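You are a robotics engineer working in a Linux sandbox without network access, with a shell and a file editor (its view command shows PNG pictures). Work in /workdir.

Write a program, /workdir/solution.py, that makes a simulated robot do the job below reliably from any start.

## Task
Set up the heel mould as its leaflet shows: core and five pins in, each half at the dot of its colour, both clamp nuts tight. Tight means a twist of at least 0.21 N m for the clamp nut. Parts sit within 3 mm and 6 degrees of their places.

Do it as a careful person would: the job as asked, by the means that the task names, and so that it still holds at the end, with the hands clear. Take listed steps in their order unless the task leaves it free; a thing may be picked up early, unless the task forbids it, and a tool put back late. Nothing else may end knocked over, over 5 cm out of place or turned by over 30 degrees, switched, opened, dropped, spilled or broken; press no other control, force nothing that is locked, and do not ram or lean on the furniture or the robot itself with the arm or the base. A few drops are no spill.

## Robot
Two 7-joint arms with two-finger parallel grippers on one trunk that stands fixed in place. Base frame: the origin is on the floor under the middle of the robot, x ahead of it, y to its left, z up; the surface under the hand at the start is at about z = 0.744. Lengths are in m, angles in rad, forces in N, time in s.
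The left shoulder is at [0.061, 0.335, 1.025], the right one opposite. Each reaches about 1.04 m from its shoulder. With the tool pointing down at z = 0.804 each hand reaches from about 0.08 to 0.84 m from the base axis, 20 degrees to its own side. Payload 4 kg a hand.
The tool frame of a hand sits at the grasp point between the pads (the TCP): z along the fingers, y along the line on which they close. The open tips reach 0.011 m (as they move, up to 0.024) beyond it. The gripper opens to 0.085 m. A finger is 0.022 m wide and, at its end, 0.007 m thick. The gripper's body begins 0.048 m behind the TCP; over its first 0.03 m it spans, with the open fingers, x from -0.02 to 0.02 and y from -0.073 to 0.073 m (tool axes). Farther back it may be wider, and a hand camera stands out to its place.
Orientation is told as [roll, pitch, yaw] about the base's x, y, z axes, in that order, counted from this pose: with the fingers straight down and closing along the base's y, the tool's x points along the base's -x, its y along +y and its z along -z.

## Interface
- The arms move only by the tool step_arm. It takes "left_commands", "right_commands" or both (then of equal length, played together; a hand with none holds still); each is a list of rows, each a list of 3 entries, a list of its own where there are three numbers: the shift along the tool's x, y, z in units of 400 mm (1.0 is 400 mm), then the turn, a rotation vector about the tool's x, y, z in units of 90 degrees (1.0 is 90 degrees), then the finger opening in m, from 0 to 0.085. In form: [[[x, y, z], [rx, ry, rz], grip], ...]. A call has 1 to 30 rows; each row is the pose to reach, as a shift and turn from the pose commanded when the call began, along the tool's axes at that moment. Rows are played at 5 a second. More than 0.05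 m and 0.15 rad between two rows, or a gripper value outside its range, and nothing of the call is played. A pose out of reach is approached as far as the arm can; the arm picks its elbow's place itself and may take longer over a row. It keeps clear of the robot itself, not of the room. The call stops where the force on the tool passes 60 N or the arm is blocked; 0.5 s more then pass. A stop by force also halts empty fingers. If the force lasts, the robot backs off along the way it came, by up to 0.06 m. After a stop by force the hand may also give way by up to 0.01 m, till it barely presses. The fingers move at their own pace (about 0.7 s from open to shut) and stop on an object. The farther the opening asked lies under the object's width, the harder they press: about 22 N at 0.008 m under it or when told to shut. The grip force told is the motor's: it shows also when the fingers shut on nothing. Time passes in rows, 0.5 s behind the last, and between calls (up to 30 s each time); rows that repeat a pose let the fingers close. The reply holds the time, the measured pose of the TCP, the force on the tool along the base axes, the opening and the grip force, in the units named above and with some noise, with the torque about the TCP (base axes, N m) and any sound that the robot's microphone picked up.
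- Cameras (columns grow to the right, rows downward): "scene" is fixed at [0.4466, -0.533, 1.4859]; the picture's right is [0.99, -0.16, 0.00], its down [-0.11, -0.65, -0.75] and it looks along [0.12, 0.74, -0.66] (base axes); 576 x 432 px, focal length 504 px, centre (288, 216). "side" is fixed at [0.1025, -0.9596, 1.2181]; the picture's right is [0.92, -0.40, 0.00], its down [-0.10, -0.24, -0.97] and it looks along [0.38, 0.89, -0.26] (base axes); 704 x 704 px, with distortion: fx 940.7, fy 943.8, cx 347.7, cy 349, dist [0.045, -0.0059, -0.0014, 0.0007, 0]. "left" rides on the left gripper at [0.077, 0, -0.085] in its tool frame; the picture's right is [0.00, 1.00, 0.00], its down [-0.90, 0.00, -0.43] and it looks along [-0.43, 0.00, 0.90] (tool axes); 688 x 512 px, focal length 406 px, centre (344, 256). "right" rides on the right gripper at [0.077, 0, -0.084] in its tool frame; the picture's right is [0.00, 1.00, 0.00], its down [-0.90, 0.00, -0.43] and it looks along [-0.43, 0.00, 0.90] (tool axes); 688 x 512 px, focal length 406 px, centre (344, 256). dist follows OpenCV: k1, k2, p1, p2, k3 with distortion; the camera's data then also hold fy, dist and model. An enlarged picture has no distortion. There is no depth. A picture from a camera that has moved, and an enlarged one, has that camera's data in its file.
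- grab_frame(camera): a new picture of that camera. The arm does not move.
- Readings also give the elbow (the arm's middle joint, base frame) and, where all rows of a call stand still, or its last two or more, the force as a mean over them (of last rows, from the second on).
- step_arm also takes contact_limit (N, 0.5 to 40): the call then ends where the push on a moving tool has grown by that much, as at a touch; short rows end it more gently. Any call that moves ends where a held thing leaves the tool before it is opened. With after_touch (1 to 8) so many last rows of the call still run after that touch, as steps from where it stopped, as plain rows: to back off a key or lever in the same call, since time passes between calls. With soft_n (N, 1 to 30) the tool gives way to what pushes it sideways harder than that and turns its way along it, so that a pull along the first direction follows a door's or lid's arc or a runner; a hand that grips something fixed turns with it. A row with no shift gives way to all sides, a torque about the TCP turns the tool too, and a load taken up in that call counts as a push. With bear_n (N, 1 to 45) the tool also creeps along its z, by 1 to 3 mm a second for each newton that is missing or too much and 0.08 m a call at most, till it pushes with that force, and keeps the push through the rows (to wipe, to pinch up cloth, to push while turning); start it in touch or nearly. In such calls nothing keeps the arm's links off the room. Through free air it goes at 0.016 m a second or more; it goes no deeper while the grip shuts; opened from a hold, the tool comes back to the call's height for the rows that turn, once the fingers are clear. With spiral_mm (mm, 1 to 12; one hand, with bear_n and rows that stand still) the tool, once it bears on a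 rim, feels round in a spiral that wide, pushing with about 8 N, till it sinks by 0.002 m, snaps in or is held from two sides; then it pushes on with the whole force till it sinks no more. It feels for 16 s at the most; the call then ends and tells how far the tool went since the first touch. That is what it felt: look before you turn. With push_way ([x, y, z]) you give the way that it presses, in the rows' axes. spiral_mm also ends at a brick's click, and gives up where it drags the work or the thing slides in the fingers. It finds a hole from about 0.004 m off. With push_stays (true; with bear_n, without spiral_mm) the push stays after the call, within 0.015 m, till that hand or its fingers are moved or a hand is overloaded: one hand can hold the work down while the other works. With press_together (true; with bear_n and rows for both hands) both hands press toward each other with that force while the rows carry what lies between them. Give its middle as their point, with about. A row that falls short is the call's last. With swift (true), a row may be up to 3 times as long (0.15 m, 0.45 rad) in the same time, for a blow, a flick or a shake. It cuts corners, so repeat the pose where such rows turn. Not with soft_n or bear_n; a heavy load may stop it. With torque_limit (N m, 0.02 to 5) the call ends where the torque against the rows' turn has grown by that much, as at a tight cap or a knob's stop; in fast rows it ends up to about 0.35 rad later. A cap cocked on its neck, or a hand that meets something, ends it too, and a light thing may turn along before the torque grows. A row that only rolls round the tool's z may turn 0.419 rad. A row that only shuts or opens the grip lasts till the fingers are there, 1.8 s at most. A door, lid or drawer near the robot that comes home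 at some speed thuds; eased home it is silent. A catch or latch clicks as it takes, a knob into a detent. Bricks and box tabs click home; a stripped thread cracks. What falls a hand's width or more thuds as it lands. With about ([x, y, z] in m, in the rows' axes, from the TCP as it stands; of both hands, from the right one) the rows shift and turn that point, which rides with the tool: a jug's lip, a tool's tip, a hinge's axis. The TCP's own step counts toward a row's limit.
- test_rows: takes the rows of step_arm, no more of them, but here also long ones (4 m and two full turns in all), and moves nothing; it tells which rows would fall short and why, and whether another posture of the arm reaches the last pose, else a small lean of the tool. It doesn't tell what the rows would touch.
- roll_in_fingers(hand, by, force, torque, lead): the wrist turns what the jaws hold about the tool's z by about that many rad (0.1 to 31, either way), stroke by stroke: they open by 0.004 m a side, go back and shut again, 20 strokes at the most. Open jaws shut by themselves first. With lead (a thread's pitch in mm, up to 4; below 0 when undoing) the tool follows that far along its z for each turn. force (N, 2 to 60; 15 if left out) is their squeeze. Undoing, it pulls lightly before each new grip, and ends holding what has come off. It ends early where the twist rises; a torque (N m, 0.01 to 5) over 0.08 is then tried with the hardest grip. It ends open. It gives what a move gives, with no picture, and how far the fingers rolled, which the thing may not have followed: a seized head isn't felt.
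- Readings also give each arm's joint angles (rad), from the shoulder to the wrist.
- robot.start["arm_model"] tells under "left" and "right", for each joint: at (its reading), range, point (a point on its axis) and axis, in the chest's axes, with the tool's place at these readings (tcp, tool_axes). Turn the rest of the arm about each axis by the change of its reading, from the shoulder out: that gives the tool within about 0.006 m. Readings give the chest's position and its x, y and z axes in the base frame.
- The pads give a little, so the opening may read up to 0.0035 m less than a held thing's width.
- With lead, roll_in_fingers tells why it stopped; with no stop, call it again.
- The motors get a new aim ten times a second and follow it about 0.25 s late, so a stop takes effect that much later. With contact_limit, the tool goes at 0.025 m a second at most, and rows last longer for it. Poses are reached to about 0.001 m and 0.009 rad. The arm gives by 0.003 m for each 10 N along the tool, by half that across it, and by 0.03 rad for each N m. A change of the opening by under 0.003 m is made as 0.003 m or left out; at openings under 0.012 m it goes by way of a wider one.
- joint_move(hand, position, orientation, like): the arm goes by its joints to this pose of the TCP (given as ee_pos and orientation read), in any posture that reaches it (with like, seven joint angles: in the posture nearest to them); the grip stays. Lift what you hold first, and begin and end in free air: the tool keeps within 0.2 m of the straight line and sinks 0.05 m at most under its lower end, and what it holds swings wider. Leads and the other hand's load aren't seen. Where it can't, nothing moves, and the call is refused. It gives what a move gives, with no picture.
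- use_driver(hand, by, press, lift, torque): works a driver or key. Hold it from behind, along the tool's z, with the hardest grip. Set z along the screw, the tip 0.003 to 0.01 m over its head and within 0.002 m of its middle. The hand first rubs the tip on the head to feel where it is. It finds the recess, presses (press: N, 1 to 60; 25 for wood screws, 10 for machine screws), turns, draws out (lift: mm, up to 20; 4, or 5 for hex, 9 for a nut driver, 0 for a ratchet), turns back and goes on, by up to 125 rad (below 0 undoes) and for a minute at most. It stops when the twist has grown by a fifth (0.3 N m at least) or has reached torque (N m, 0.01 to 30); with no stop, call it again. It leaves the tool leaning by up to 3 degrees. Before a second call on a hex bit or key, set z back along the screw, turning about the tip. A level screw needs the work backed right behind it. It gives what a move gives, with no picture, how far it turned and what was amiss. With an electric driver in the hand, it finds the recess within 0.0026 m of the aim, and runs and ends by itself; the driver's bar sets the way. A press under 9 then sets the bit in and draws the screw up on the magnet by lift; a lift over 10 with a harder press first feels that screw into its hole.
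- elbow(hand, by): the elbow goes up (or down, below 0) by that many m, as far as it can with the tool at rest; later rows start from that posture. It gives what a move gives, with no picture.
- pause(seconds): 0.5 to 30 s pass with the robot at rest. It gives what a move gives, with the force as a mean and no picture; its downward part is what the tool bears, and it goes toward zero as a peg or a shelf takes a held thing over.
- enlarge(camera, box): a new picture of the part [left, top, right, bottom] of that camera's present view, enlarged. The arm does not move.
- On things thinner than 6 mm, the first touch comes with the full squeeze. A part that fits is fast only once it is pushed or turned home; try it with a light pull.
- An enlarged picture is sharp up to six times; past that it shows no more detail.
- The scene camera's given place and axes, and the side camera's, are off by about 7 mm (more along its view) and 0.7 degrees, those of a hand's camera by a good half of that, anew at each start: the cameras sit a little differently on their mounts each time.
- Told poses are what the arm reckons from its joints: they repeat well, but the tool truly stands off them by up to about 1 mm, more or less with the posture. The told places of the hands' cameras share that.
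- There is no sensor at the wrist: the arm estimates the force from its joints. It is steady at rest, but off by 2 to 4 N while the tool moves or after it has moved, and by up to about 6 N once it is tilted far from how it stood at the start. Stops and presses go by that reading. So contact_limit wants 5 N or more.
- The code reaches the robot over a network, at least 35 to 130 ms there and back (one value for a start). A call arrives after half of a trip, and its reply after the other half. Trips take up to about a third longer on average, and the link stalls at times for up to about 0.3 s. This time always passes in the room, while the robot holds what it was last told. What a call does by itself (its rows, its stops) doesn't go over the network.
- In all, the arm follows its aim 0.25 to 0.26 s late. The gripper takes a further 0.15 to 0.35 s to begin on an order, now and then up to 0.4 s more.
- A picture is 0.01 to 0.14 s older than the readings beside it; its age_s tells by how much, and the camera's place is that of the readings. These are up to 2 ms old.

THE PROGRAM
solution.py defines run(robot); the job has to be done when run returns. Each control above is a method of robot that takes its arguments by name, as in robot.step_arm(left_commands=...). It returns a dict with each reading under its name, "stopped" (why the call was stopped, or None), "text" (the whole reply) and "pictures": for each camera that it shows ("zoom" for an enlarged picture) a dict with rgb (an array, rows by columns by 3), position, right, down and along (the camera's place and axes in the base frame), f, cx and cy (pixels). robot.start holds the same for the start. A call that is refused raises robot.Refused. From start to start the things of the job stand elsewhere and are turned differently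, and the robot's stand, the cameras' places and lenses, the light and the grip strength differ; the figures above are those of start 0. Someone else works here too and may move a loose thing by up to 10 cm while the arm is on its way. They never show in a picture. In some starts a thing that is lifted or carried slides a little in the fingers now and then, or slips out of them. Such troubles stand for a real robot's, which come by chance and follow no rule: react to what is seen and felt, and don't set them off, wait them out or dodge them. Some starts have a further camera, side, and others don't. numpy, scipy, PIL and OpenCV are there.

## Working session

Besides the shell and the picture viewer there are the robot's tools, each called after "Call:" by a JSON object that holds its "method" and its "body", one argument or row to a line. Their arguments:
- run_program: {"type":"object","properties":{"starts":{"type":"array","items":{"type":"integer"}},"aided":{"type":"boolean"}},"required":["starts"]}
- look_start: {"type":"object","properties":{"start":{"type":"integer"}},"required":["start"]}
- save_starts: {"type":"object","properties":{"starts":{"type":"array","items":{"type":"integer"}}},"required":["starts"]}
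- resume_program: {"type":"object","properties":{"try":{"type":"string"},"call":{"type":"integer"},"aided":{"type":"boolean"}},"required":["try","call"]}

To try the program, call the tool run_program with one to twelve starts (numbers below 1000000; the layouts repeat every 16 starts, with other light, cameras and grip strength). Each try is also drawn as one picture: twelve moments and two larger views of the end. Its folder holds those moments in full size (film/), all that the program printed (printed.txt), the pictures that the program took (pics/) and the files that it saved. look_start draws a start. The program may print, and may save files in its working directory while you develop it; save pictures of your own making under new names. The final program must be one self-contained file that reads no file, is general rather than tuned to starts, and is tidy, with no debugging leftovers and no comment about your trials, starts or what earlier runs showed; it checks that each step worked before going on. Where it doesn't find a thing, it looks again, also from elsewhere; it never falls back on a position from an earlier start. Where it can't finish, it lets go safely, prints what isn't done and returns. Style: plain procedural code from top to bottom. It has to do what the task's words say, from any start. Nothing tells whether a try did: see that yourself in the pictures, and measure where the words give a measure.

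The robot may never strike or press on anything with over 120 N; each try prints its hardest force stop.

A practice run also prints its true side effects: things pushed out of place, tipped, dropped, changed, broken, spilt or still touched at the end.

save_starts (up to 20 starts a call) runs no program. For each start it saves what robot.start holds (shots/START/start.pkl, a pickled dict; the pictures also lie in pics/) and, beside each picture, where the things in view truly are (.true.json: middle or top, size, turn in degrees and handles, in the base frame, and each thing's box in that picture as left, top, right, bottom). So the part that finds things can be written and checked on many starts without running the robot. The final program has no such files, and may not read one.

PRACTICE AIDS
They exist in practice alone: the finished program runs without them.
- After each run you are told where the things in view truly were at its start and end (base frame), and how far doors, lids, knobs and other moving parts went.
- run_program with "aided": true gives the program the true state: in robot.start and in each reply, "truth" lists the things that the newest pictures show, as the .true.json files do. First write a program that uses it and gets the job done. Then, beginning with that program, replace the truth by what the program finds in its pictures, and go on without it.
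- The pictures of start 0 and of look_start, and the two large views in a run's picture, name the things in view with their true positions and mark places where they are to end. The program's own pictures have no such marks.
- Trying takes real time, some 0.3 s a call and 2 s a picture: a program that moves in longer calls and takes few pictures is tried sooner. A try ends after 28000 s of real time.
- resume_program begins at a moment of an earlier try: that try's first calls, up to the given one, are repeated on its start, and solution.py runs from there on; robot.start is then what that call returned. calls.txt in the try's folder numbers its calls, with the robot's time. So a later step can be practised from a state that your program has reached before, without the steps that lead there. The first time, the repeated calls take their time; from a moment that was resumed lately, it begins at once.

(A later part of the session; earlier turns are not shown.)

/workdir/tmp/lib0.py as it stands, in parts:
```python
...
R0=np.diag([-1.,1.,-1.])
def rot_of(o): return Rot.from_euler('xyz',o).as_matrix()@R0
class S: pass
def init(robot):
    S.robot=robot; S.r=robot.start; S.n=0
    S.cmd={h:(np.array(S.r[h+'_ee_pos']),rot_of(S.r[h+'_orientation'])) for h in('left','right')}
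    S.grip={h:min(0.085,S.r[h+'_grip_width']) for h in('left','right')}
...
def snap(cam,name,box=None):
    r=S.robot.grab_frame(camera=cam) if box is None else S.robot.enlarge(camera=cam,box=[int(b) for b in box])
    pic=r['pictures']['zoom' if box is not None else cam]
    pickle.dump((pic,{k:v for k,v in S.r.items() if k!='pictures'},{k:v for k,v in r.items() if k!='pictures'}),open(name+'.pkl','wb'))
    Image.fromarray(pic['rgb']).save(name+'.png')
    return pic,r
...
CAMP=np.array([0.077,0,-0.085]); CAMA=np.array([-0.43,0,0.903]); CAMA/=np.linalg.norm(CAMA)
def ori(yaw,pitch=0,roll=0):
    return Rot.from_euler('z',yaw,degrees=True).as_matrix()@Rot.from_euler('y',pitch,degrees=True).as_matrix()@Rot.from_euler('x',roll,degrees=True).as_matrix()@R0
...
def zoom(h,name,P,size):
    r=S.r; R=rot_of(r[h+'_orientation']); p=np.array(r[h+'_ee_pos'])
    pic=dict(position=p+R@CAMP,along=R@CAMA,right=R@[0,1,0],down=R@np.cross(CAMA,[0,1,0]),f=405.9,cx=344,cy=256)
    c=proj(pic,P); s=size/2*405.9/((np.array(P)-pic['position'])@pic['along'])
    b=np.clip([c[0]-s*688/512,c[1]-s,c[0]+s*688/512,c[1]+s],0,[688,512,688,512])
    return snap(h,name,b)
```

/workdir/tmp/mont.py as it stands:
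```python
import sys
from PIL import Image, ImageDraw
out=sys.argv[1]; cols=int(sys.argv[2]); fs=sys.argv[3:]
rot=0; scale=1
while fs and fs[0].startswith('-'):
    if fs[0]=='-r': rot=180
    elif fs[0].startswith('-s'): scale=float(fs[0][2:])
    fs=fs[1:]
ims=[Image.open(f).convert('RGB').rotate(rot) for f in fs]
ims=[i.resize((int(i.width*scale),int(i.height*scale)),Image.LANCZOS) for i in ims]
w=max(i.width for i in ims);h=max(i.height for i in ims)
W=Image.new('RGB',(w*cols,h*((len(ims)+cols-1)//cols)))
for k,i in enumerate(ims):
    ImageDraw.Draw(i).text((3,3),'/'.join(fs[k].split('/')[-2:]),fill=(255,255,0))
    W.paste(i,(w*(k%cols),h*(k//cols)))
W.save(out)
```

View /workdir/tmp/a.png

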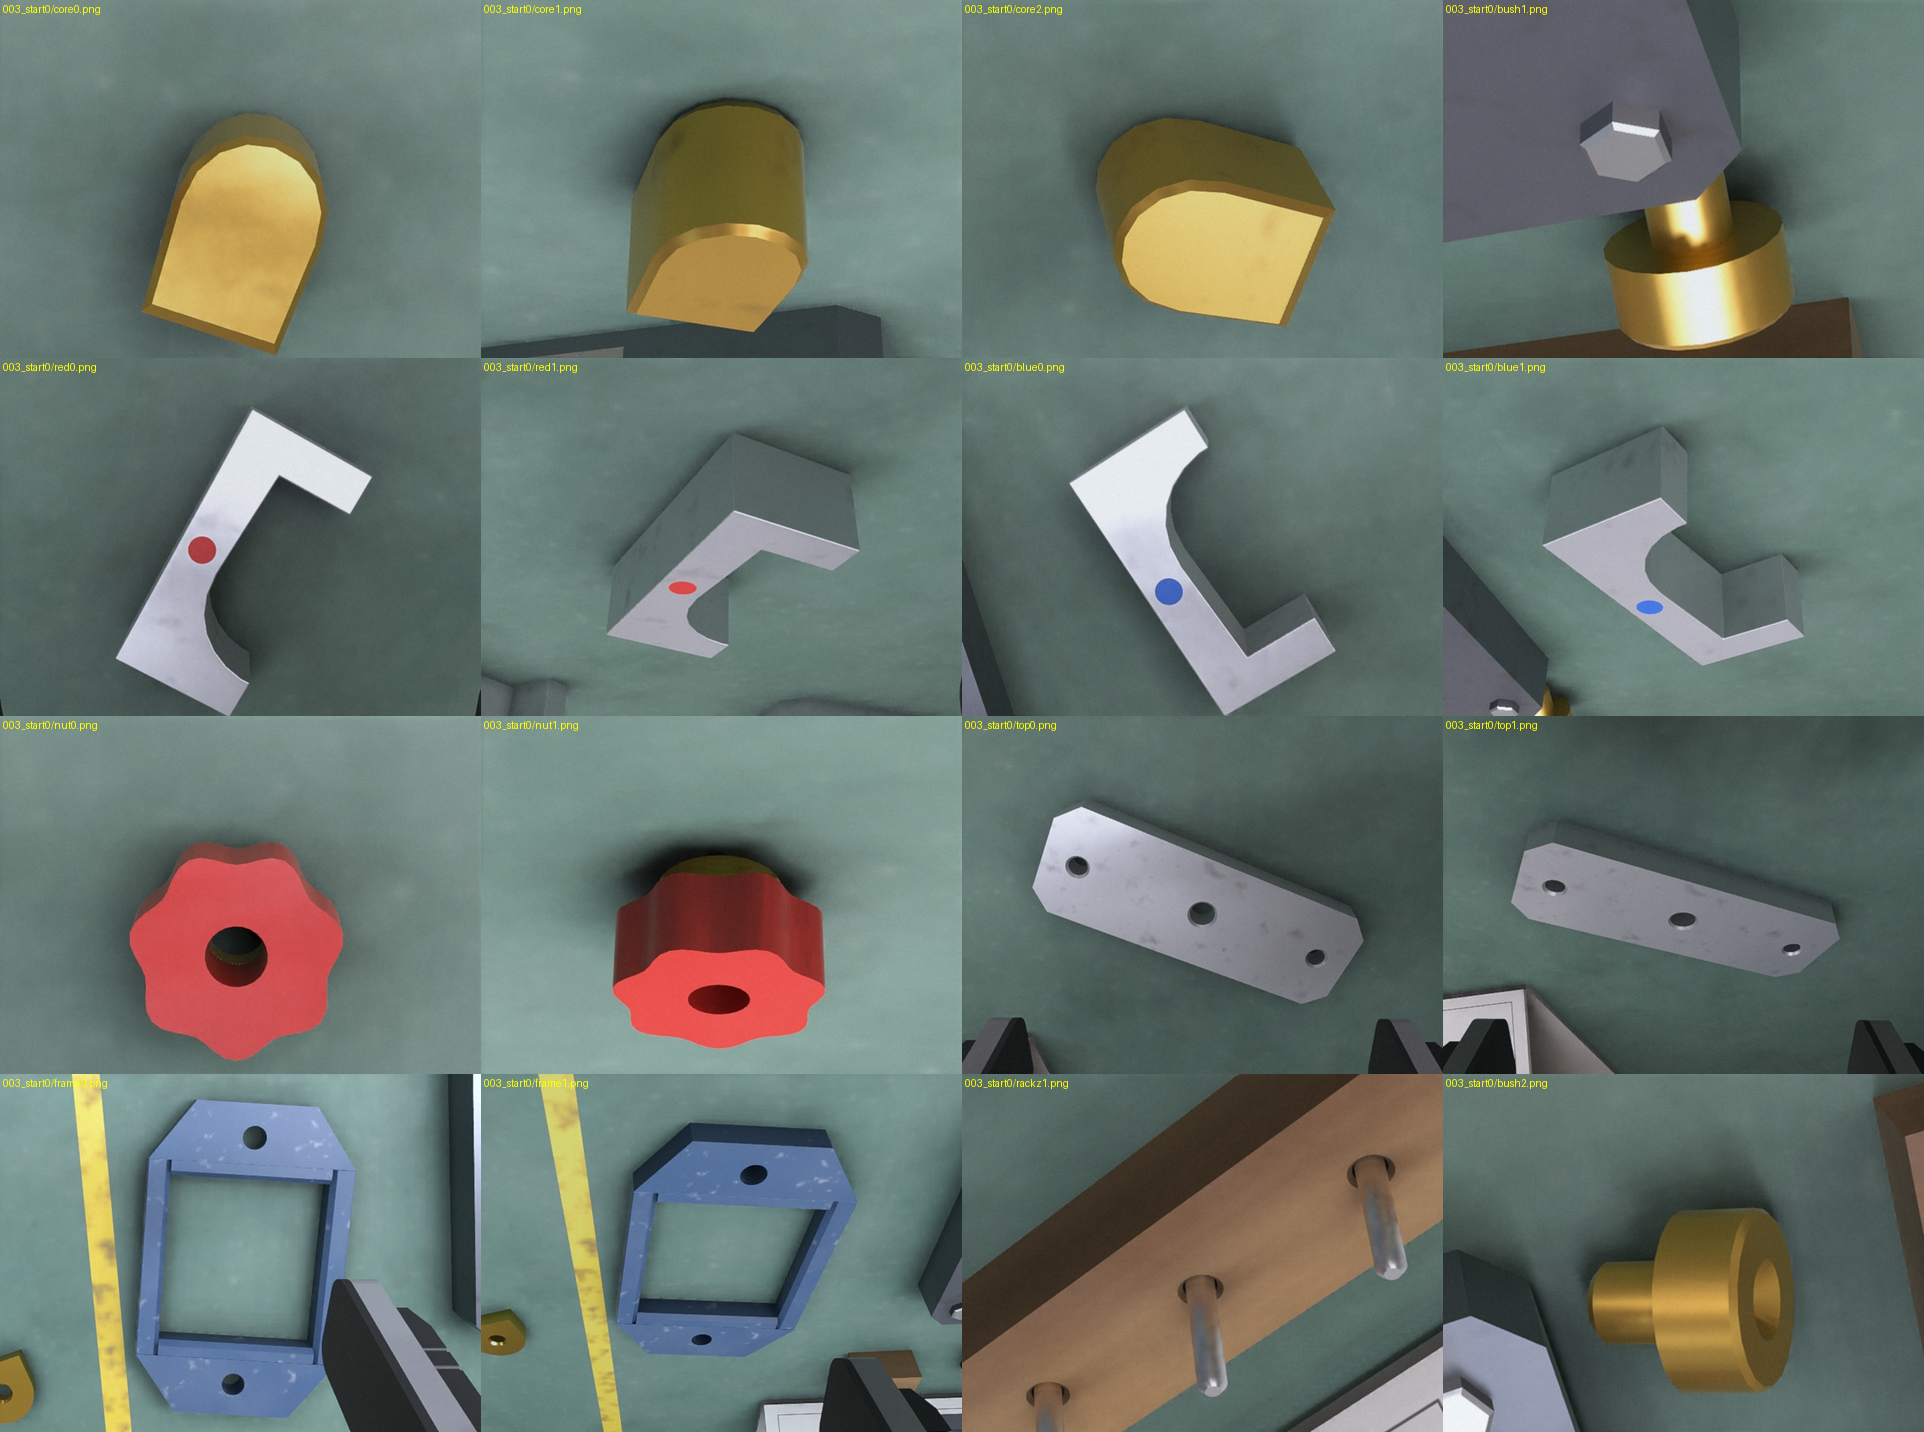

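```bash
cd /workdir; cat > tmp/geo.py <<'E'
import numpy as np, cv2, pickle
from scipy.spatial.transform import Rotation as Rot
def load(f,d=np.zeros(6)):
    pic,r,_=pickle.load(open(f,'rb'))
    R=Rot.from_matrix(np.stack([pic['right'],pic['down'],pic['along']],1)).as_matrix()
    return dict(R0=R,p0=np.array(pic['position']),f=pic['f'],c=np.array([pic['cx'],pic['cy']])-0.5,rgb=pic['rgb'],img=cv2.GaussianBlur(pic['rgb'].astype(np.float32),(0,0),0.8),r=r,d=d,name=f)
def proj(v,P,d=None):
    d=v['d'] if d is None else d
    R=v['R0']@Rot.from_rotvec(d[3:]).as_matrix(); p=v['p0']+v['R0']@d[:3]
    X=(np.asarray(P)-p)@R
    return X[...,:2]/X[...,2:]*v['f']+v['c']
def back(v,uv,z):
    d=v['d'];R=v['R0']@Rot.from_rotvec(d[3:]).as_matrix(); p=v['p0']+v['R0']@d[:3]
    ray=R@np.r_[(np.array(uv)-v['c'])/v['f'],1]; return p+ray*(z-p[2])/ray[2]
def circle(x,y,z,r,n=24):
    a=np.arange(n)*2*np.pi/n
    return np.stack([x+r*np.cos(a),y+r*np.sin(a),z+0*a,-np.sin(a),np.cos(a),0*a],1)
def poly(pts,z,n=6,closed=True):
    pts=np.array(pts,float); out=[]
    for k,(a,b) in enumerate(zip(pts,np.roll(pts,-1,0))):
        if k==len(pts)-1 and not closed: break
        m=n if np.isscalar(n) else n[k]
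        for t in (np.arange(m)+1)/(m+1): out.append([*(a+(b-a)*t),z,*((b-a)/np.linalg.norm(b-a)),0])
    return np.array(out)
def place(E,x,y,z,yaw):
    R=Rot.from_euler('z',yaw).as_matrix(); return np.c_[E[:,:3]*1e-3@R.T+[x,y,z],E[:,3:]@R.T]
def search(v,uv,nrm,rng):
    s=np.arange(-rng-1,rng+1.01,0.5); t=np.stack([nrm[:,1],-nrm[:,0]],1)
    prof=0
    for k in(-1.5,0,1.5):
        m=(uv[:,None]+s[None,:,None]*nrm[:,None]+k*t[:,None]).astype(np.float32)
        prof=prof+cv2.remap(v['img'],m[...,0],m[...,1],cv2.INTER_LINEAR,borderMode=cv2.BORDER_REPLICATE)/3
    g=np.linalg.norm(prof[:,2:]-prof[:,:-2],axis=2); s=s[1:-1]
    pk=(g[:,1:-1]>=g[:,:-2])&(g[:,1:-1]>g[:,2:])
    sc=np.where(pk,np.sqrt(g[:,1:-1])*np.exp(-(s[1:-1]/rng)**2),0)
    i=sc.argmax(1)+1; j=np.arange(len(uv)); a,b,c=g[j,i-1],g[j,i],g[j,i+1]
    off=s[i]+0.25*(a-c)/np.minimum(a-2*b+c,-1e-6)
    h,w=v['img'].shape[:2]
    return off,(b>5)&(sc.max(1)>0)&(uv.min(1)>3)&(uv[:,0]<w-4)&(uv[:,1]<h-4)
def fit(x0,sig,fn,views,rngs=(12,8,5,3,2,2)):
    """fn(x,v)->(E,d,vis)"""
    x0=np.array(x0,float);sig=np.array(sig,float);x=x0.copy()
    for rng in rngs:
        obs=[]
        for v in views:
            E,d,vis=fn(x,v); uv=proj(v,E[:,:3],d); t=proj(v,E[:,:3]+1e-4*E[:,3:],d)-uv; t/=np.linalg.norm(t,axis=1)[:,None]
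            n=np.stack([-t[:,1],t[:,0]],1); off,ok=search(v,uv,n,rng); ok&=vis
            obs.append((ok,n[ok],(uv+off[:,None]*n)[ok]))
        def res(x):
            out=[]
            for v,(ok,n,q) in zip(views,obs):
                E,d,_=fn(x,v); out.append(((proj(v,E[ok,:3],d)-q)*n).sum(1))
            return np.concatenate(out)
        r=res(x); J=np.stack([(res(x+np.eye(len(x))[k]*sig*1e-3)-r)*1e3 for k in range(len(x))],1); dx=np.zeros(len(x))
        for it in range(8):
            w=1/(1+((r+J@dx)/(rng*0.2))**2)**2
            H=(J.T*w)@J+np.eye(len(x)); dx=-np.linalg.solve(H,(J.T*w)@r+(x-x0)/sig)
        x=x+dx*sig
    r=res(x); print('n',len(r),'median|r|',np.median(abs(r)).round(3))
    return x,np.sqrt(np.diag(np.linalg.inv(H)))*sig
def draw(views,fn,x,out,cols=3):
    ims=[]
    for v in views:
        im=v['rgb'][...,::-1].copy(); E,d,vis=fn(x,v)
        for u in proj(v,E[:,:3],d)[vis&np.ones(len(E),bool)]: cv2.circle(im,(int(u[0]*16),int(u[1]*16)),16,(0,255,0),-1,cv2.LINE_AA,4)
        ims.append(im)
    while len(ims)%cols: ims.append(ims[0]*0)
    cv2.imwrite(out,np.vstack([np.hstack(ims[i:i+cols]) for i in range(0,len(ims),cols)]))
def rect(v,pose,z,half,res):
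    x,y,z0,yaw=pose; a=np.arange(-half[0],half[0],res); b=np.arange(half[1],-half[1],-res); A,B=np.meshgrid(a,b)
    P=np.stack([A,B,0*A+z],-1)*1e-3@Rot.from_euler('z',yaw).as_matrix().T+[x,y,z0]
    m=proj(v,P).astype(np.float32); im=cv2.remap(v['rgb'],m[...,0],m[...,1],cv2.INTER_LINEAR)[...,::-1].copy()
    for g in range(-200,201,10):
        for k in range(-200,201,10): cv2.circle(im,(int(round((g+half[0])/res)),int(round((half[1]-k)/res))),1,(0,0,255) if g==0 or k==0 else (0,255,255),-1)
    return im
E
cat > tmp/m1.py <<'E'
import sys; sys.path.insert(0,'tmp')
from geo import *
from scipy.optimize import least_squares
np.set_printoptions(precision=4,suppress=True,linewidth=160)
R='runs/003_start0/'
vs=[load(R+f'base{i}.pkl') for i in range(3)]
pts=np.array([[(292,144),(369,397),(370,235),(299,255),(286,293),(320,319),(389,305),(534,50),(559,66),(56,177),(47,200),(512,313),(164,388),(528,95),(80,210)],
 np.array([(984,136),(1060,413),(1059,230),(989,252),(975,293),(1008,322),(1079,307),(1208,48),(1231,62),(756,170),(745,193),(1202,273),(845,362),(1205,88),(776,202)])-(688,0),
 np.array([(1663,183),(1744,351),(1747,250),(1675,264),(1663,289),(1696,305),(1764,297),(1941,105),(1966,120),(1414,208),(1409,226),(1879,374),(1557,410),(1927,150),(1445,237)])-(1376,0)],float)
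def res(x):
    return np.r_[np.concatenate([(proj(v,x[6:].reshape(-1,3),x[:6])-p).ravel() for v,p in zip(vs,pts)]),x[:3]/0.004,x[3:6]/0.007]
x=least_squares(res,np.r_[np.zeros(6),np.concatenate([back(vs[0],p,0.764) for p in pts[0]])]).x
print(x[:6]);P=x[6:].reshape(-1,3);c=(P[0]+P[1])/2;v=P[1]-P[0];yaw=np.arctan2(v[1],v[0])-np.pi/2
print(c,yaw,np.degrees(yaw));print(((P-c)@Rot.from_euler('z',yaw).as_matrix()*1e3).round(1))
E
python3 tmp/m1.py
```

```text
[-0.0001 -0.0054  0.      0.0032  0.0005  0.0032]
[0.6382 0.1001 0.7676] -1.4917163833355054 -85.46905299564371
[[  -0.   -62.4   -0.1]
 [   0.    62.4    0.1]
 [ -20.   -17.4   -0.2]
 [  10.9  -16.    -0.2]
 [  21.4   -0.3    0. ]
 [  11.1   15.8   -0.1]
 [ -20.    16.9    0.2]
 [ -94.6  -72.9   -0.2]
 [-102.3  -65.2    0.5]
 [  94.   -73.2   -0.8]
 [ 101.3  -65.5    0. ]
 [ -63.     0.4   51.8]
 [  63.6    0.    50.9]
 [ -89.5  -58.3    3.4]
 [  89.1  -58.8    2.7]]
```

```bash
cd /workdir; cat > tmp/m2.py <<'E'
import sys; sys.path.insert(0,'tmp')
from geo import *
np.set_printoptions(precision=4,suppress=True,linewidth=160)
R='runs/003_start0/'
vs=[load(R+f'base{i}.pkl') for i in range(7)]; vz=[load(R+f'basez{i}.pkl') for i in range(7)]
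names='dy dr L W ch h1x h1y h2x h2y h3x hr sx sz sr'.split()
g0=[62,3.5,101,72.5,8,-20,17,11,16,21.4,3.2,63,51,3.2]
def fn(x,v):
    dy,dr,L,W,ch,h1x,h1y,h2x,h2y,h3x,hr,sx,sz,sr=x[10:]
    E=[circle(0,s*dy,0,dr,12) for s in(1,-1)]+[circle(a,b,0,hr,12) for a,b in[(h1x,h1y),(h1x,-h1y),(h2x,h2y),(h2x,-h2y),(h3x,0)]]
    E+=[poly([(L,W-ch),(L-ch,W),(ch-L,W),(-L,W-ch),(-L,ch-W),(ch-L,-W),(L-ch,-W),(L,ch-W)],0,[2,14,2,10]*2)]
    E+=[circle(s*sx,0,sz,sr,8) for s in(1,-1)]
    E=place(np.vstack(E),*x[6:10]); return E,x[:6],np.ones(len(E),bool)
x=np.r_[0,-0.005,0,0.003,0,0.003,0.6382,0.1001,0.7676,-1.4917,g0]; sig=np.r_[[.005]*3,[.01]*3,[.01]*4,[2]*14]
x,s=fit(x,np.r_[sig[:10],sig[10:]*0.02],fn,vs,(20,20,15,12,8,5))
x,s=fit(x,sig,fn,vs,(8,5,5,3,2))
x,s=fit(x,sig,fn,vs+vz,(8,5,5,3))
print(x[:10],s[:10]); print({n:round(float(a),2) for n,a in zip(names,x[10:])}); np.save('tmp/cal0.npy',x)
for v in vs+vz:
    y,s=fit(x,np.r_[[1e-7]*6,.01,.01,1e-7,1e-7,[1e-6]*14],fn,[v],(8,4,2)); print((y-x)[6:10]*1e3)
for v in vs+vz: v['d']=x[:6]
cv2.imwrite('tmp/a.png',np.hstack([rect(vz[1],x[6:10],0,(30,25),1/15),rect(vz[0],x[6:10],-12,(30,25),1/15)]))
E
python3 tmp/m2.py
```

```text
n 1041 median|r| 0.411
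n 1032 median|r| 0.182
n 1463 median|r| 0.294
[ 0.0007 -0.0067  0.0026  0.0016 -0.0025 -0.0037  0.6374  0.1002  0.7668 -1.4881] [0.0002 0.0002 0.0024 0.0007 0.0009 0.0016 0.     0.     0.0001 0.0017]
{'dy': 61.79, 'dr': 3.97, 'L': 101.37, 'W': 72.44, 'ch': 7.76, 'h1x': -19.71, 'h1y': 16.98, 'h2x': 10.97, 'h2y': 15.74, 'h3x': 21.09, 'hr': 3.26, 'sx': 62.71, 'sz': 52.12, 'sr': 2.88}
n 143 median|r| 0.182
[-0.1113  0.0072 -0.      0.    ]
n 150 median|r| 0.157
[-0.0664 -0.1348  0.      0.    ]
n 145 median|r| 0.2
[ 0.0041  0.0848 -0.      0.    ]
n 148 median|r| 0.199
[ 0.2229 -0.0506  0.      0.    ]
n 145 median|r| 0.148
[ 0.0412 -0.0048  0.      0.    ]
n 153 median|r| 0.15
[-0.1113  0.0037 -0.     -0.    ]
n 148 median|r| 0.243
[-0.0126  0.0713 -0.      0.    ]
n 59 median|r| 0.45
[-0.1618 -0.0243  0.      0.    ]
n 60 median|r| 0.382
[-0.1084 -0.07    0.     -0.    ]
n 65 median|r| 0.289
[0.0325 0.1827 0.     0.    ]
n 67 median|r| 0.364
[ 0.1962 -0.1149  0.      0.    ]
n 56 median|r| 0.311
[0.1018 0.0114 0.     0.    ]
n 60 median|r| 0.287
[-0.0406  0.0604  0.      0.    ]
n 60 median|r| 0.275
[ 0.0602  0.0137  0.     -0.    ]
```

View /workdir/tmp/a.png

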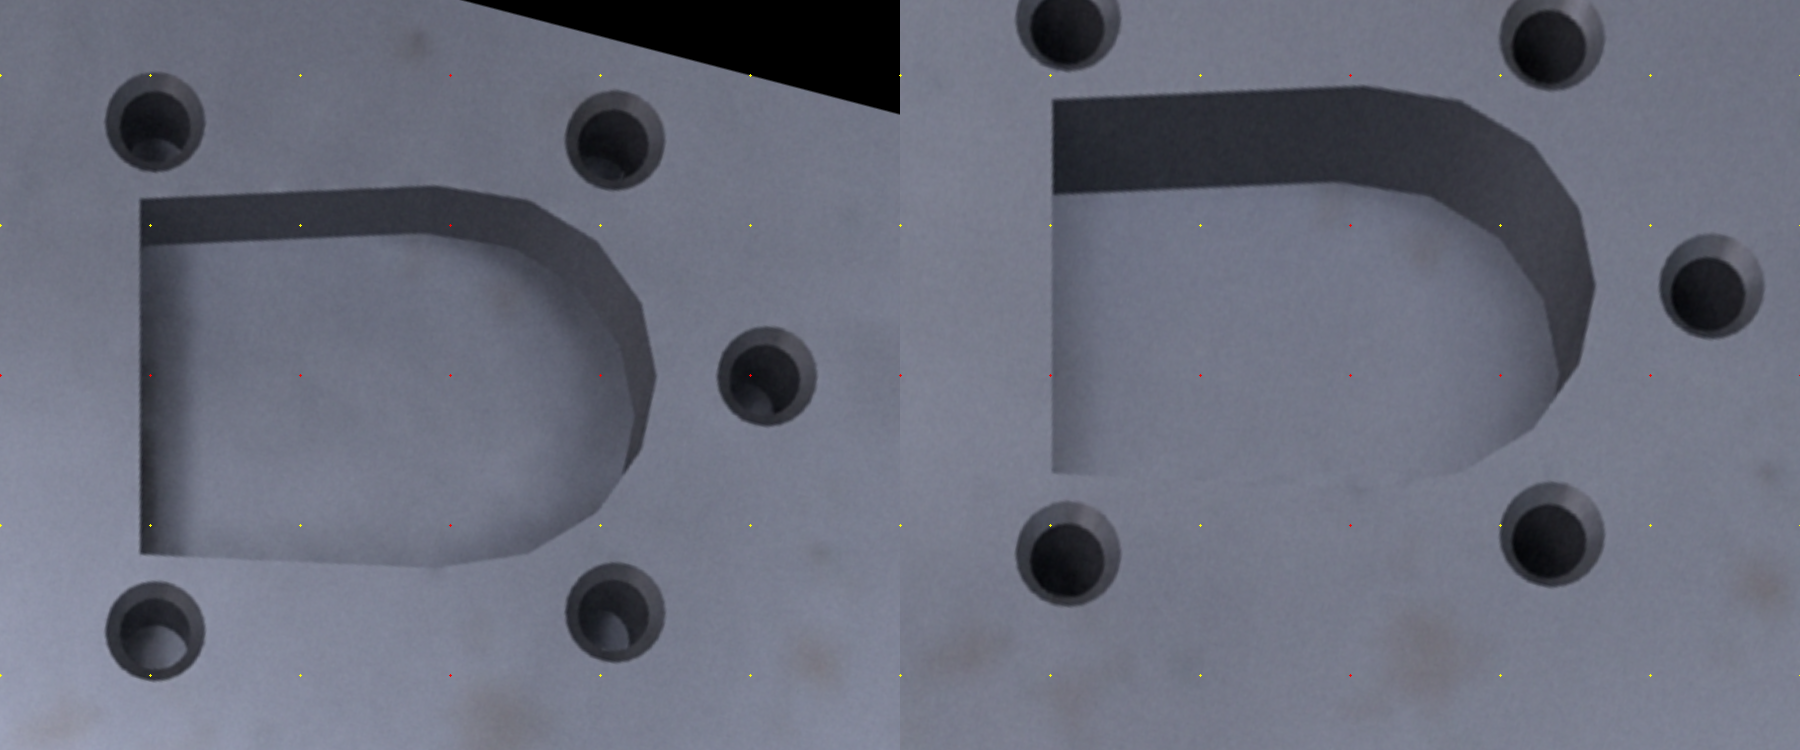

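```bash
cd /workdir; cat > tmp/m3.py <<'E'
import sys; sys.path.insert(0,'tmp')
from geo import *
np.set_printoptions(precision=4,suppress=True,linewidth=160)
R='runs/003_start0/'; cal=np.load('tmp/cal0.npy'); d=cal[:6]
def go(nm,n,pose,names,g0,mk,d=d,gs=2):
    vs=[load(R+f'{nm}{i}.pkl',d) for i in range(n)]
    def fn(x,v):
        E=place(np.vstack(mk(*x[4:])),*x[:4]); return E,d,np.ones(len(E),bool)
    x=np.r_[pose,g0]; sig=np.r_[.003,.003,.003,.03,[gs]*len(g0)]
    x,s=fit(x,sig,fn,vs,(25,20,15,12,8,5,3,2)); print(nm,x[:4],{n:round(float(a),2) for n,a in zip(names.split(),x[4:])})
    return vs,x
def top(L,W,cx,cy,hx,hr,mr): return [poly([(L,W-cy),(L-cx,W),(cx-L,W),(-L,W-cy),(-L,cy-W),(cx-L,-W),(L-cx,-W),(L,cy-W)],0,[3,14,3,6]*2),circle(hx,0,0,hr,12),circle(-hx,0,0,hr,12),circle(0,0,0,mr,12)]
vt,xt=go('top',3,[0.744,0.474,0.7583,np.radians(57)],'L W cx cy hx hr mr',[82,29,10,10,63,6,7],top)
def half(L,W,a,b,c,dy,dx): return [poly([(c,0),(L,0),(L,W),(-L,W),(-L,0),(a,0),(a,b)],0,6,False),circle(dx,dy,0,4,12)]
def halfr(*g): return [e*[1,-1,1,1,-1,1] for e in half(*g)]
o=lambda x,y,a,s:[x-s*0.02*-np.sin(np.radians(a)),y-s*0.02*np.cos(np.radians(a)),0.7703,np.radians(a)]
vb,xb=go('blue',3,o(0.615,0.282,-158,1),'L W a b c dy dx',[43,40,-30,24,31,34,0],half)
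vr,xr=go('red',3,o(0.517,0.416,-39,-1),'L W a b c dy dx',[43,40,-30,24,31,34,0],halfr)
def core(w0,w1,xm,L):
    a=np.linspace(-np.pi/2,np.pi/2,9)
    return [poly([(-L,-w0)]+[(xm+(L-xm)*np.cos(t),w1*np.sin(t)) for t in a]+[(-L,w0)],0,[6]+[2]*8+[6,6])]
vc,xc=go('core',3,[0.493,0.177,0.7707,np.radians(151)],'w0 w1 xm L',[10.5,11.5,2.5,16],core)
# right camera
vs=[load(R+f'rbase{i}.pkl') for i in range(3)]
dy,dr,L,W,ch,h1x,h1y,h2x,h2y,h3x,hr,sx,sz,sr=cal[10:]
E0=[circle(0,s*dy,0,dr,12) for s in(1,-1)]+[circle(a,b,0,hr,12) for a,b in[(h1x,h1y),(h1x,-h1y),(h2x,h2y),(h2x,-h2y),(h3x,0)]]+[poly([(L,W-ch),(L-ch,W),(ch-L,W),(-L,W-ch),(-L,ch-W),(ch-L,-W),(L-ch,-W),(L,ch-W)],0,[2,14,2,10]*2)]+[circle(s*sx,0,sz,sr,8) for s in(1,-1)]
E0=place(np.vstack(E0),*cal[6:10])
dr_,s=fit(np.zeros(6),[.005]*3+[.01]*3,lambda x,v:(E0,x,np.ones(len(E0),bool)),vs,(25,20,20,15,12,8,5,3,2)); print(dr_); np.save('tmp/cal0r.npy',dr_)
def frame(L,W,cx,cy,hx,hr): return [poly([(L,W-cy),(L-cx,W),(cx-L,W),(-L,W-cy),(-L,cy-W),(cx-L,-W),(L-cx,-W),(L,cy-W)],0,[5,14,5,6]*2),circle(hx,0,0,hr,12),circle(-hx,0,0,hr,12)]
vf,xf=go('frame',4,[0.683,-0.115,0.7573,np.radians(-4)],'L W cx cy hx hr',[82,52,32,22,63,6],frame,dr_)
A=np.hstack([rect(vb[0],xb[:4],0,(50,45),1/8),rect(vf[0],xf[:4],0,(100,90),1/4)]);B=np.hstack([rect(vc[0],xc[:4],-1.5,(25,15),1/16),rect(vf[0],xf[:4],-13,(100,60),1/4)])
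cv2.imwrite('tmp/a.png',np.vstack([A[:600],B]))
E
python3 tmp/m3.py
```

```text
n 257 median|r| 0.175
top [0.7437 0.4735 0.7586 0.9881] {'L': 79.09, 'W': 28.06, 'cx': 9.74, 'cy': 9.74, 'hx': 62.58, 'hr': 5.54, 'mr': 7.14}
n 139 median|r| 0.182
blue [ 0.6078  0.3001  0.7698 -2.7516] {'L': 41.37, 'W': 38.34, 'a': -28.93, 'b': 24.0, 'c': 31.0, 'dy': 31.52, 'dx': -0.3}
n 144 median|r| 0.24
red [ 0.5292  0.4304  0.7689 -0.684 ] {'L': 41.25, 'W': 38.29, 'a': -29.1, 'b': 24.0, 'c': 31.0, 'dy': 31.32, 'dx': 0.13}
n 93 median|r| 0.522
core [0.4928 0.1776 0.7697 2.6481] {'w0': 10.35, 'w1': 11.04, 'xm': 3.28, 'L': 15.1}
n 351 median|r| 0.434
[ 0.0038  0.0002  0.0144  0.0067 -0.001   0.0013]
n 202 median|r| 0.209
frame [ 0.6808 -0.1163  0.764  -0.0624] {'L': 77.23, 'W': 48.73, 'cx': 28.4, 'cy': 20.45, 'hx': 61.15, 'hr': 5.56}
```

View /workdir/tmp/a.png

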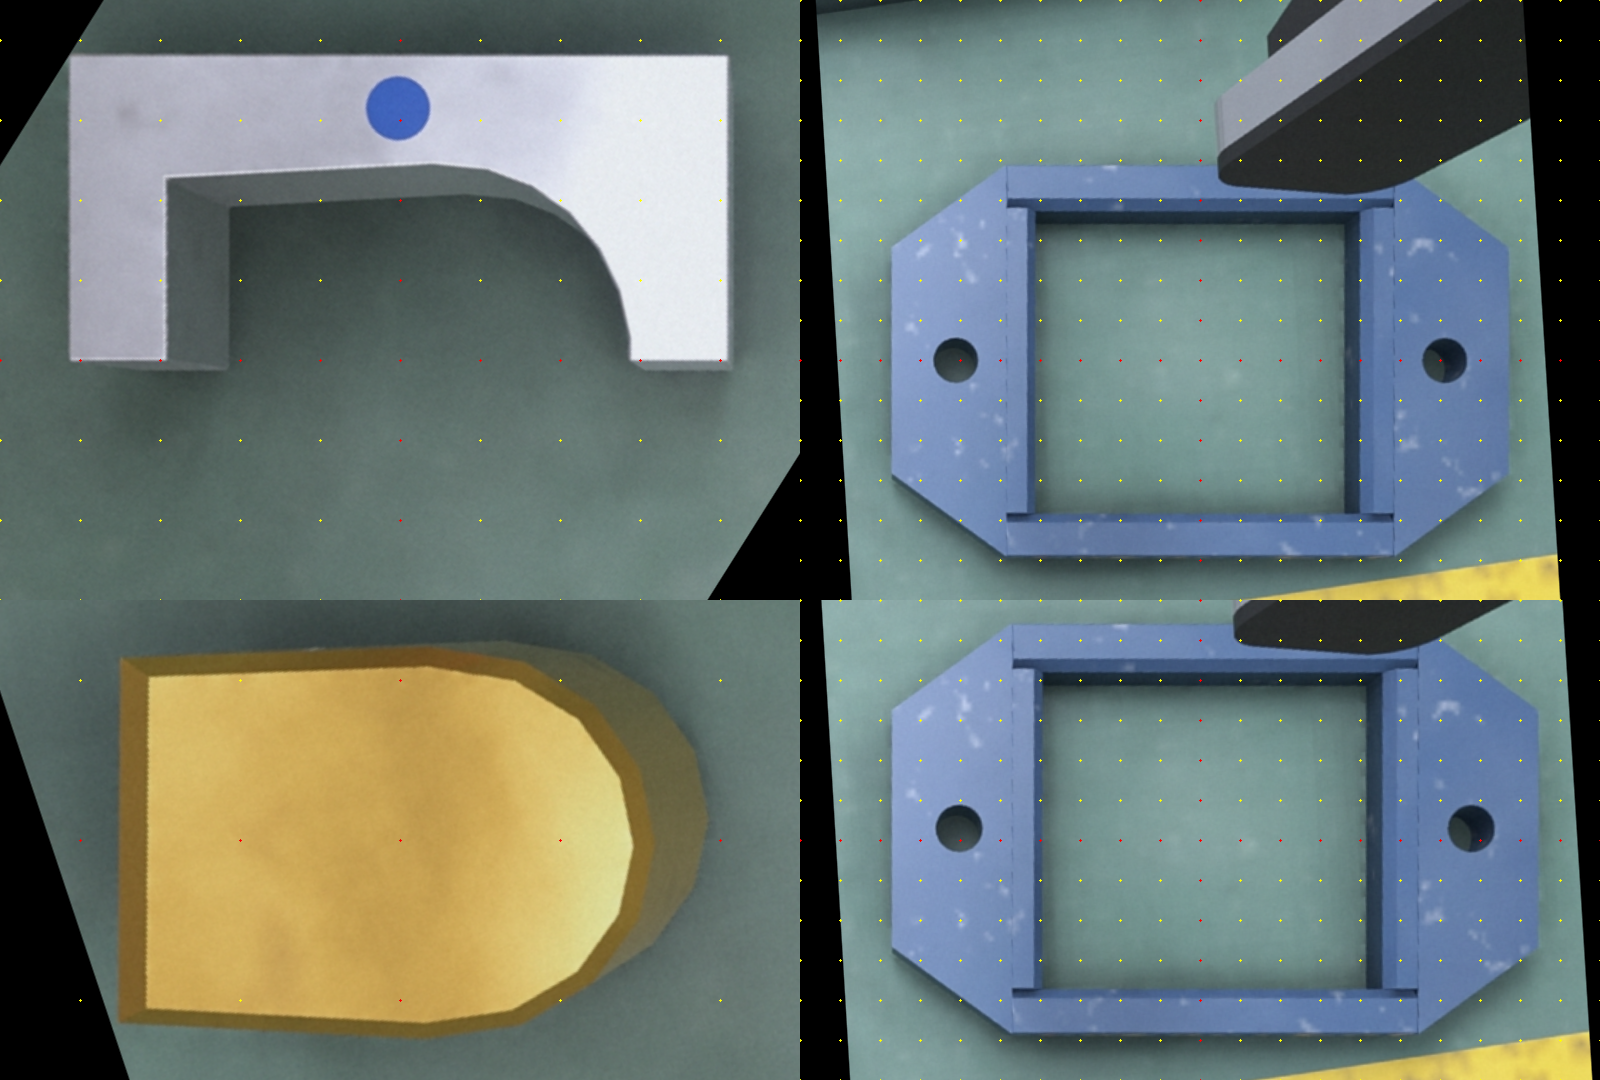

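```bash
cd /workdir; cat >> tmp/lib0.py <<'E'
np.set_printoptions(precision=4,suppress=True,linewidth=200)
def pose(h): return np.array(S.r[h+'_ee_pos']),rot_of(S.r[h+'_orientation'])
def move(h,p=None,R=None,grip=None,step=0.045,astep=0.14,hold=0,**kw):
    p0,Ra=pose(h)
    p=p0 if p is None else np.array(p,float); R=Ra if R is None else R
    if grip is not None: S.grip[h]=grip
    rv=Rot.from_matrix(Ra.T@R).as_rotvec()
    n=int(max(1,np.ceil(np.linalg.norm(p-p0)/step),np.ceil(np.linalg.norm(rv)/astep))); n=min(n,30-hold)
    rows=[[(Ra.T@(p-p0)*i/n/0.4).tolist(),(rv*i/n/(np.pi/2)).tolist(),S.grip[h]] for i in range(1,n+1)]
    S.r=S.robot.step_arm(**{h+'_commands':rows+rows[-1:]*hold},**kw)
    if S.r['stopped']: print('stopped',S.r['stopped'])
    return S.r
def err(h,p,R):
    q,Q=pose(h); return ((q-p)*1e3).round(2),(Rot.from_matrix(Q@R.T).as_rotvec()*1e3).round(1)
def st(h,tag=''):
    r=S.r; print(tag,'t',r['t'],r[h+'_ee_pos'],r[h+'_orientation'],'F',r[h+'_force'],'M',r[h+'_moment'],'w',r[h+'_grip_width'],r[h+'_finger_force'],[l for l in r['text'].split('\n') if not l.startswith(('t:','left_','right_','chest','left joints','right joints'))])
E
cat tmp/lib0.py > solution.py; cat >> solution.py <<'E'
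def run(robot):
    init(robot)
    move('left',[0.45,0.45,1.0],ori(-30))
    h='right'
    for i,(p,y,pt) in enumerate([([0.58,0.1,0.90],0,0),([0.58,0.0,0.92],0,0),([0.62,0.1,0.87],-30,0),([0.53,0.19,0.95],0,0),([0.53,0.1,1.08],0,0),([0.53,-0.1,1.08],0,0),([0.6,0.06,0.95],-90,0),([0.6,0.1,0.95],-180,10),([0.56,0.07,0.95],-270,0),([0.6,0.1,0.90],-90,-20),([0.6,0.08,0.90],0,-25)]):
        R=ori(y,pt)
        if i==9: move(h,None,ori(-180))
        move(h,p,R); e=[err(h,p,R)]
        move(h); e.append(err(h,p,R))
        move(h,p,R); e.append(err(h,p,R))
        move(h,p,R); e.append(err(h,p,R))
        print(*[f'{a}{b}' for a,b in e],S.r[h+'_joint angles'],S.r[h+'_force'])
        snap(h,f'c{i}'); zoom(h,f'cz{i}',[0.637,0.1,0.766],0.09)
    move(h,[0.5,-0.1,0.95],ori(0))
    for g in (0.085,0.06,0.04,0.02,0.012,0.008,0.0):
        move(h,grip=g,hold=3); st(h); snap(h,f'f{int(g*1000)}')
    move('right',[0.5,-0.05,0.9],ori(0),grip=0.085)
    Rl=ori(-90,-62)
    move('left',np.array([0.5,0.3,0.97])-Rl@CAMP,Rl); st('left')
    snap('left','gx85')
    move('right',grip=0.012,hold=3); snap('left','gx12')
    move('right',None,ori(-90)); snap('left','gy12'); zoom('left','gyz12',[0.5,-0.05,0.92],0.11)
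    move('right',grip=0.04,hold=3); zoom('left','gyz40',[0.5,-0.05,0.92],0.11)
    move('right',grip=0.085,hold=3); zoom('left','gyz85',[0.5,-0.05,0.92],0.11)
E
```

```text
(no output)
```

Call:
{"method": "run_program", "body": {
  "starts": [0],
  "aided": true
}}

```text
start 0: the program ran to its end; ended at 97 s after 95 calls; force stops 0; side effects: none; picture: runs/004_start0/film.png
truly, at the start (base frame, m): pocket core middle [0.493, 0.177, 0.758], turned 151.0 degrees; core pin middle [0.775, 0.202, 0.764], turned -87.0 degrees; core pin middle [0.776, 0.171, 0.764], turned -87.0 degrees; core pin middle [0.778, 0.139, 0.764], turned -87.0 degrees; core pin middle [0.78, 0.107, 0.764], turned -87.0 degrees; core pin middle [0.781, 0.075, 0.764], turned -87.0 degrees; chase frame middle [0.683, -0.115, 0.751], turned -4.0 degrees; red dot mould half middle [0.517, 0.416, 0.757], turned -39.0 degrees; blue dot mould half middle [0.615, 0.282, 0.757], turned -158.0 degrees; top plate middle [0.744, 0.474, 0.751], turned 57.0 degrees; sprue bush middle [0.725, 0.198, 0.755], turned 99.0 degrees; clamp nut middle [0.462, 0.098, 0.753], turned 144.0 degrees; clamp nut middle [0.474, 0.019, 0.753], turned 29.0 degrees; red block heel middle [0.612, -0.324, 0.767], turned -73.0 degrees
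truly, at the end (base frame, m): pocket core middle [0.493, 0.177, 0.758], turned 151.0 degrees; core pin middle [0.775, 0.202, 0.764], turned -87.0 degrees; core pin middle [0.776, 0.171, 0.764], turned -87.0 degrees; core pin middle [0.778, 0.139, 0.764], turned -87.0 degrees; core pin middle [0.78, 0.107, 0.764], turned -87.0 degrees; core pin middle [0.781, 0.075, 0.764], turned -87.0 degrees; chase frame middle [0.683, -0.115, 0.751], turned -4.0 degrees; red dot mould half middle [0.517, 0.416, 0.757], turned -39.0 degrees; blue dot mould half middle [0.615, 0.282, 0.757], turned -158.0 degrees; top plate middle [0.744, 0.474, 0.751], turned 57.0 degrees; sprue bush middle [0.725, 0.198, 0.755], turned 99.0 degrees; clamp nut middle [0.462, 0.098, 0.753], turned 144.0 degrees; clamp nut middle [0.474, 0.019, 0.753], turned 29.0 degrees; red block heel middle [0.612, -0.324, 0.767], turned -73.0 degrees; bush stand middle [0.801, 0.003, 0.754], turned -85.0 degrees; gold trim plate middle [0.756, -0.241, 0.748], turned -70.0 degrees
1.6] [0.616, 1.197, -0.239, 0.386, 0.227, 1.566, 1.915] [0.7, 0.4, 1.3]
[ 7.  -7.9 -8.3][ -0.1  -3.  -47. ] [ 6.8 -7.6 -7.9][  1.9  -3.  -49. ] [-1.3 -2.4 -0.2][ 5. -2. -2.] [-1.3 -2.5 -0.6][ 5. -2. -3.] [0.829, 1.237, -0.257, 0.031, 0.253, 1.868, 2.3] [-0.2, -1.0, 1.7]
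[0.1 0.7 0.5][ 0. -5.  7.] [-0.2  0.7  0.1][-2. -5.  7.] [ 0.1 -0.1 -0.2][ 0.  3. -2.] [ 0.1 -0.2  0.2][ 0.  3. -2.] [0.731, 1.03, -0.251, 0.059, 0.241, 2.056, 2.391] [1.5, -0.2, -0.2]
[-0.2 -0.2 -0.1][ 5. -3.  2.] [ 0.4  0.4 -0.1][ 2. -2.  0.] [ 0.5  0.4 -0.2][ 2. -2.  0.] [-0.9 -0.5 -0.2][ 2. -2.  0.] [0.279, 0.539, -0.337, 1.052, 0.169, 1.571, 2.571] [0.3, -1.4, 0.7]
[-1.  -0.3 -0.9][-9.   2.  -1.2] [-1.  -0.7 -0.6][-7.  -0.   1.8] [ 0.7  0.3 -0.1][2.  0.  1.8] [-0.4  0.6  0.1][ 2.  -2.   1.8] [0.621, 0.988, -0.009, 0.574, 0.005, 1.578, 0.948] [-0.5, -0.8, 1.7]
[ 0.1 -1.  -0.4][ 0.   7.5 -5.6] [ 0.1 -1.  -0.5][ 0.   8.5 -3.6] [0.1 0.2 0.7][-2.  -1.5 -3.9] [ 0.2  0.  -0.5][-2.  -0.5  6.2] [0.819, 0.927, 0.3, 0.731, -0.134, 1.365, -0.628] [0.1, 0.1, 0.5]
[-0.5  0.3 -0.4][ 1.  -6.  -6.8] [-0.3  0.1 -0.6][-2.  -4.  -5.8] [0.3 0.7 0.7][7.  1.  3.2] [-0.1 -0.2 -0.8][-4.   2.   1.2] [0.855, 0.92, 0.543, 0.782, -0.421, 1.524, -2.051] [0.7, -1.2, 1.1]
[-23.1 -18.   28.2][ 163.5 -157.1 -897.9] [-23.3 -17.9  28.2][ 163.4 -157.3 -899.9] [-23.2 -17.9  28.1][ 163.5 -155.3 -884. ] [-23.1 -18.1  26.9][ 162.6 -153.1 -870. ] [0.707, 1.257, 0.192, 0.056, -0.117, 1.97, 0.014] [0.7, -0.7, 1.0]
[-0.7  0.1  0.6][-1.8  0.3  4.2] [-0.9 -0.1  0.5][-1.8  0.3  4.2] [ 0.8  0.2 -0.5][-3.6  0.3 -5.7] [-0.3  0.   0.2][ 2.7 -1.7  1.3] [0.824, 0.784, 0.079, 1.257, 0.34, 0.81, 2.166] [0.5, -1.1, -0.6]
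 t 68.8 [0.4999, -0.1, 0.9499] [-0.002, 0.0, 0.005] F [0.5, -1.7, 1.0] M [0.05, 0.21, 0.04] w 0.0851 0.0 []
 t 71.1 [0.4999, -0.1, 0.95] [0.0, 0.0, 0.005] F [0.6, -1.6, 1.1] M [0.06, 0.21, 0.07] w 0.06 0.1 []
 t 73.2 [0.4999, -0.1, 0.95] [0.0, 0.0, 0.005] F [0.6, -1.7, 0.9] M [0.06, 0.22, 0.05] w 0.0401 0.1 []
 t 75.3 [0.4999, -0.1, 0.95] [0.0, 0.0, 0.005] F [0.6, -1.8, 0.9] M [0.07, 0.21, 0.05] w 0.0199 0.0 []
 t 77.4 [0.4999, -0.1, 0.95] [0.0, 0.0, 0.005] F [0.7, -1.9, 1.1] M [0.08, 0.21, 0.02] w 0.012 0.1 []
 t 79.5 [0.4999, -0.1, 0.95] [0.0, 0.0, 0.005] F [0.6, -1.9, 1.1] M [0.09, 0.24, 0.06] w 0.0084 0.0 []
 t 81.5 [0.4999, -0.1, 0.95] [0.0, 0.0, 0.005] F [0.6, -1.9, 1.3] M [0.1, 0.24, 0.03] w 0.0 16.8 []
 t 86.1 [0.5007, 0.1886, 0.9986] [-0.012, -1.08, -1.559] F [0.4, -0.8, -0.3] M [-0.04, 0.15, -0.17] w 0.0851 0.1 []
```

```bash
cd /workdir; R=runs/004_start0; head -3 $R/printed.txt; python3 tmp/mont.py tmp/a.png 3 -s0.85 $R/f85.png $R/f40.png $R/f8.png $R/gx85.png $R/gx12.png $R/gy12.png $R/gyz12.png $R/gyz40.png $R/gyz85.png
cat > tmp/m4.py <<'E'
import sys; sys.path.insert(0,'tmp')
from geo import *
np.set_printoptions(precision=4,suppress=True,linewidth=160)
R='runs/004_start0/'; cal=np.load('tmp/cal0.npy')
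vs=[load(R+f'c{i}.pkl') for i in range(11)]; vz=[load(R+f'cz{i}.pkl') for i in range(11)]
for v in vs+vz: v['f0']=v['f'];v['c0']=v['c']
names='dy dr L W ch h1x h1y h2x h2y h3x hr sx sz sr'.split()
def fn(x,v):
    dy,dr,L,W,ch,h1x,h1y,h2x,h2y,h3x,hr,sx,sz,sr=x[10:24]*x[24]
    v['f']=v['f0']*x[25]; v['c']=v['c0']+x[26:28]
    E=[circle(0,s*dy,0,dr,12) for s in(1,-1)]+[circle(a,b,0,hr,12) for a,b in[(h1x,h1y),(h1x,-h1y),(h2x,h2y),(h2x,-h2y),(h3x,0)]]
    E+=[poly([(L,W-ch),(L-ch,W),(ch-L,W),(-L,W-ch),(-L,ch-W),(ch-L,-W),(L-ch,-W),(L,ch-W)],0,[2,14,2,10]*2)]
    E+=[circle(s*sx,0,sz,sr,8) for s in(1,-1)]
    E=place(np.vstack(E),*x[6:10]); return E,x[:6],np.ones(len(E),bool)
x=np.r_[np.load('tmp/cal0r.npy')*[1,1,0.3,1,1,1],cal[6:],1.035,1,0,0]; sig=np.r_[[.005]*3,[.01]*3,[.01]*4,[.01]*14,0.03,1e-6,1e-3,1e-3]
x,s=fit(x,sig,fn,vs,(12,12,8,5,3,2));print(x[:10],x[24:])
sig[10:24]=.5; sig[26:]=1
x,s=fit(x,sig,fn,vs+vz,(8,5,3,2));print(x[:10],x[24:],s[24:]); print({n:round(float(a),2) for n,a in zip(names,x[10:]*x[24])}); np.save('tmp/cal1r.npy',x)
for v in vz:
    y,s=fit(x,np.r_[[1e-7]*6,.01,.01,1e-7,1e-7,[1e-6]*18],fn,[v],(8,4,2)); print((y-x)[6:8]*1e3)
sig[25]=0.02
x,s=fit(x,sig,fn,vs+vz,(5,3,2));print(x[:10],x[24:],s[24:]); print({n:round(float(a),2) for n,a in zip(names,x[10:]*x[24])})
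E
python3 tmp/m4.py | paste -s -d' \n'
```

```text
[ 0.1 -0.6  0.4][2. 0. 0.] [ 0.2 -0.5 -0.6][2. 0. 0.] [-0.1  0.6  0.3][2. 0. 0.] [ 0.2 -0.2  0. ][-7.  2.  0.] [0.604, 1.065, -0.333, 0.607, 0.295, 1.504, 2.347] [-0.5, 0.1, 0.1]
[ 0.1 -0.3  0.1][ 2. -4.  0.] [-0.3 -0.2 -0.2][ 2. -2.  0.] [-0.4 -0.3 -0.3][ 2. -2.  0.] [0.9 0.8 0.7][ 2. -2.  0.] [0.412, 0.866, -0.368, 0.976, 0.286, 1.34, 2.417] [1.4, -0.4, 0.3]
[-0.1 -0.9 -0.2][-0.6  5.  -2.4] [-0.6 -0.6 -1.2][-0.2  3.6  1.6] [ 0.4  0.2 -0.3][-0.2  3.6  1.6] [-0.2 -0.5  1.1][-0.8 -5.3  1.6] [0.616, 1.197, -0.239, 0.386, 0.227, 1.566, 1.915] [0.7, 0.4, 1.3]
n 1508 median|r| 0.302 [ 0.0021 -0.0016  0.0032  0.0043 -0.0008  0.0014  0.6375  0.1005  0.7668 -1.4872] [ 1.0355  1.     -0.     -0.    ]
n 2187 median|r| 0.312 [ 0.002  -0.0013  0.0031  0.0051 -0.0009  0.0012  0.6374  0.1004  0.7669 -1.4868] [ 1.0357  1.     -0.2227 -0.0414] [0.0031 0.     0.0898 0.0767]
{'dy': 63.95, 'dr': 4.04, 'L': 104.96, 'W': 75.0, 'ch': 8.09, 'h1x': -20.27, 'h1y': 17.59, 'h2x': 11.5, 'h2y': 16.32, 'h3x': 22.0, 'hr': 3.38, 'sx': 64.97, 'sz': 54.02, 'sr': 2.89} n 57 median|r| 0.277
[ 0.0987 -0.1048] n 62 median|r| 0.283
[-0.0747 -0.0146] n 61 median|r| 0.302
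[0.0737 0.0588] n 61 median|r| 0.245
[ 0.0375 -0.0918] n 60 median|r| 0.257
[-0.0169  0.2178] n 68 median|r| 0.182
[ 0.0321 -0.0171] n 60 median|r| 0.188
[-0.127   0.1091] n 60 median|r| 0.143
[0.1618 0.2841] n 65 median|r| 0.211
[-0.0401 -0.0444] n 65 median|r| 0.207
[-0.059  -0.0038] n 62 median|r| 0.223
[-0.0115  0.0961] n 2192 median|r| 0.312
[ 0.0019 -0.0013  0.0028  0.0052 -0.0005  0.0012  0.6374  0.1005  0.7669 -1.4868] [ 1.0359  1.0012 -0.2079 -0.0701] [0.0031 0.0008 0.0903 0.0762] {'dy': 63.95, 'dr': 4.05, 'L': 104.98, 'W': 75.01, 'ch': 8.08, 'h1x': -20.26, 'h1y': 17.59, 'h2x': 11.51, 'h2y': 16.32, 'h3x': 22.0, 'hr': 3.39, 'sx': 64.98, 'sz': 54.07, 'sr': 2.9}
```

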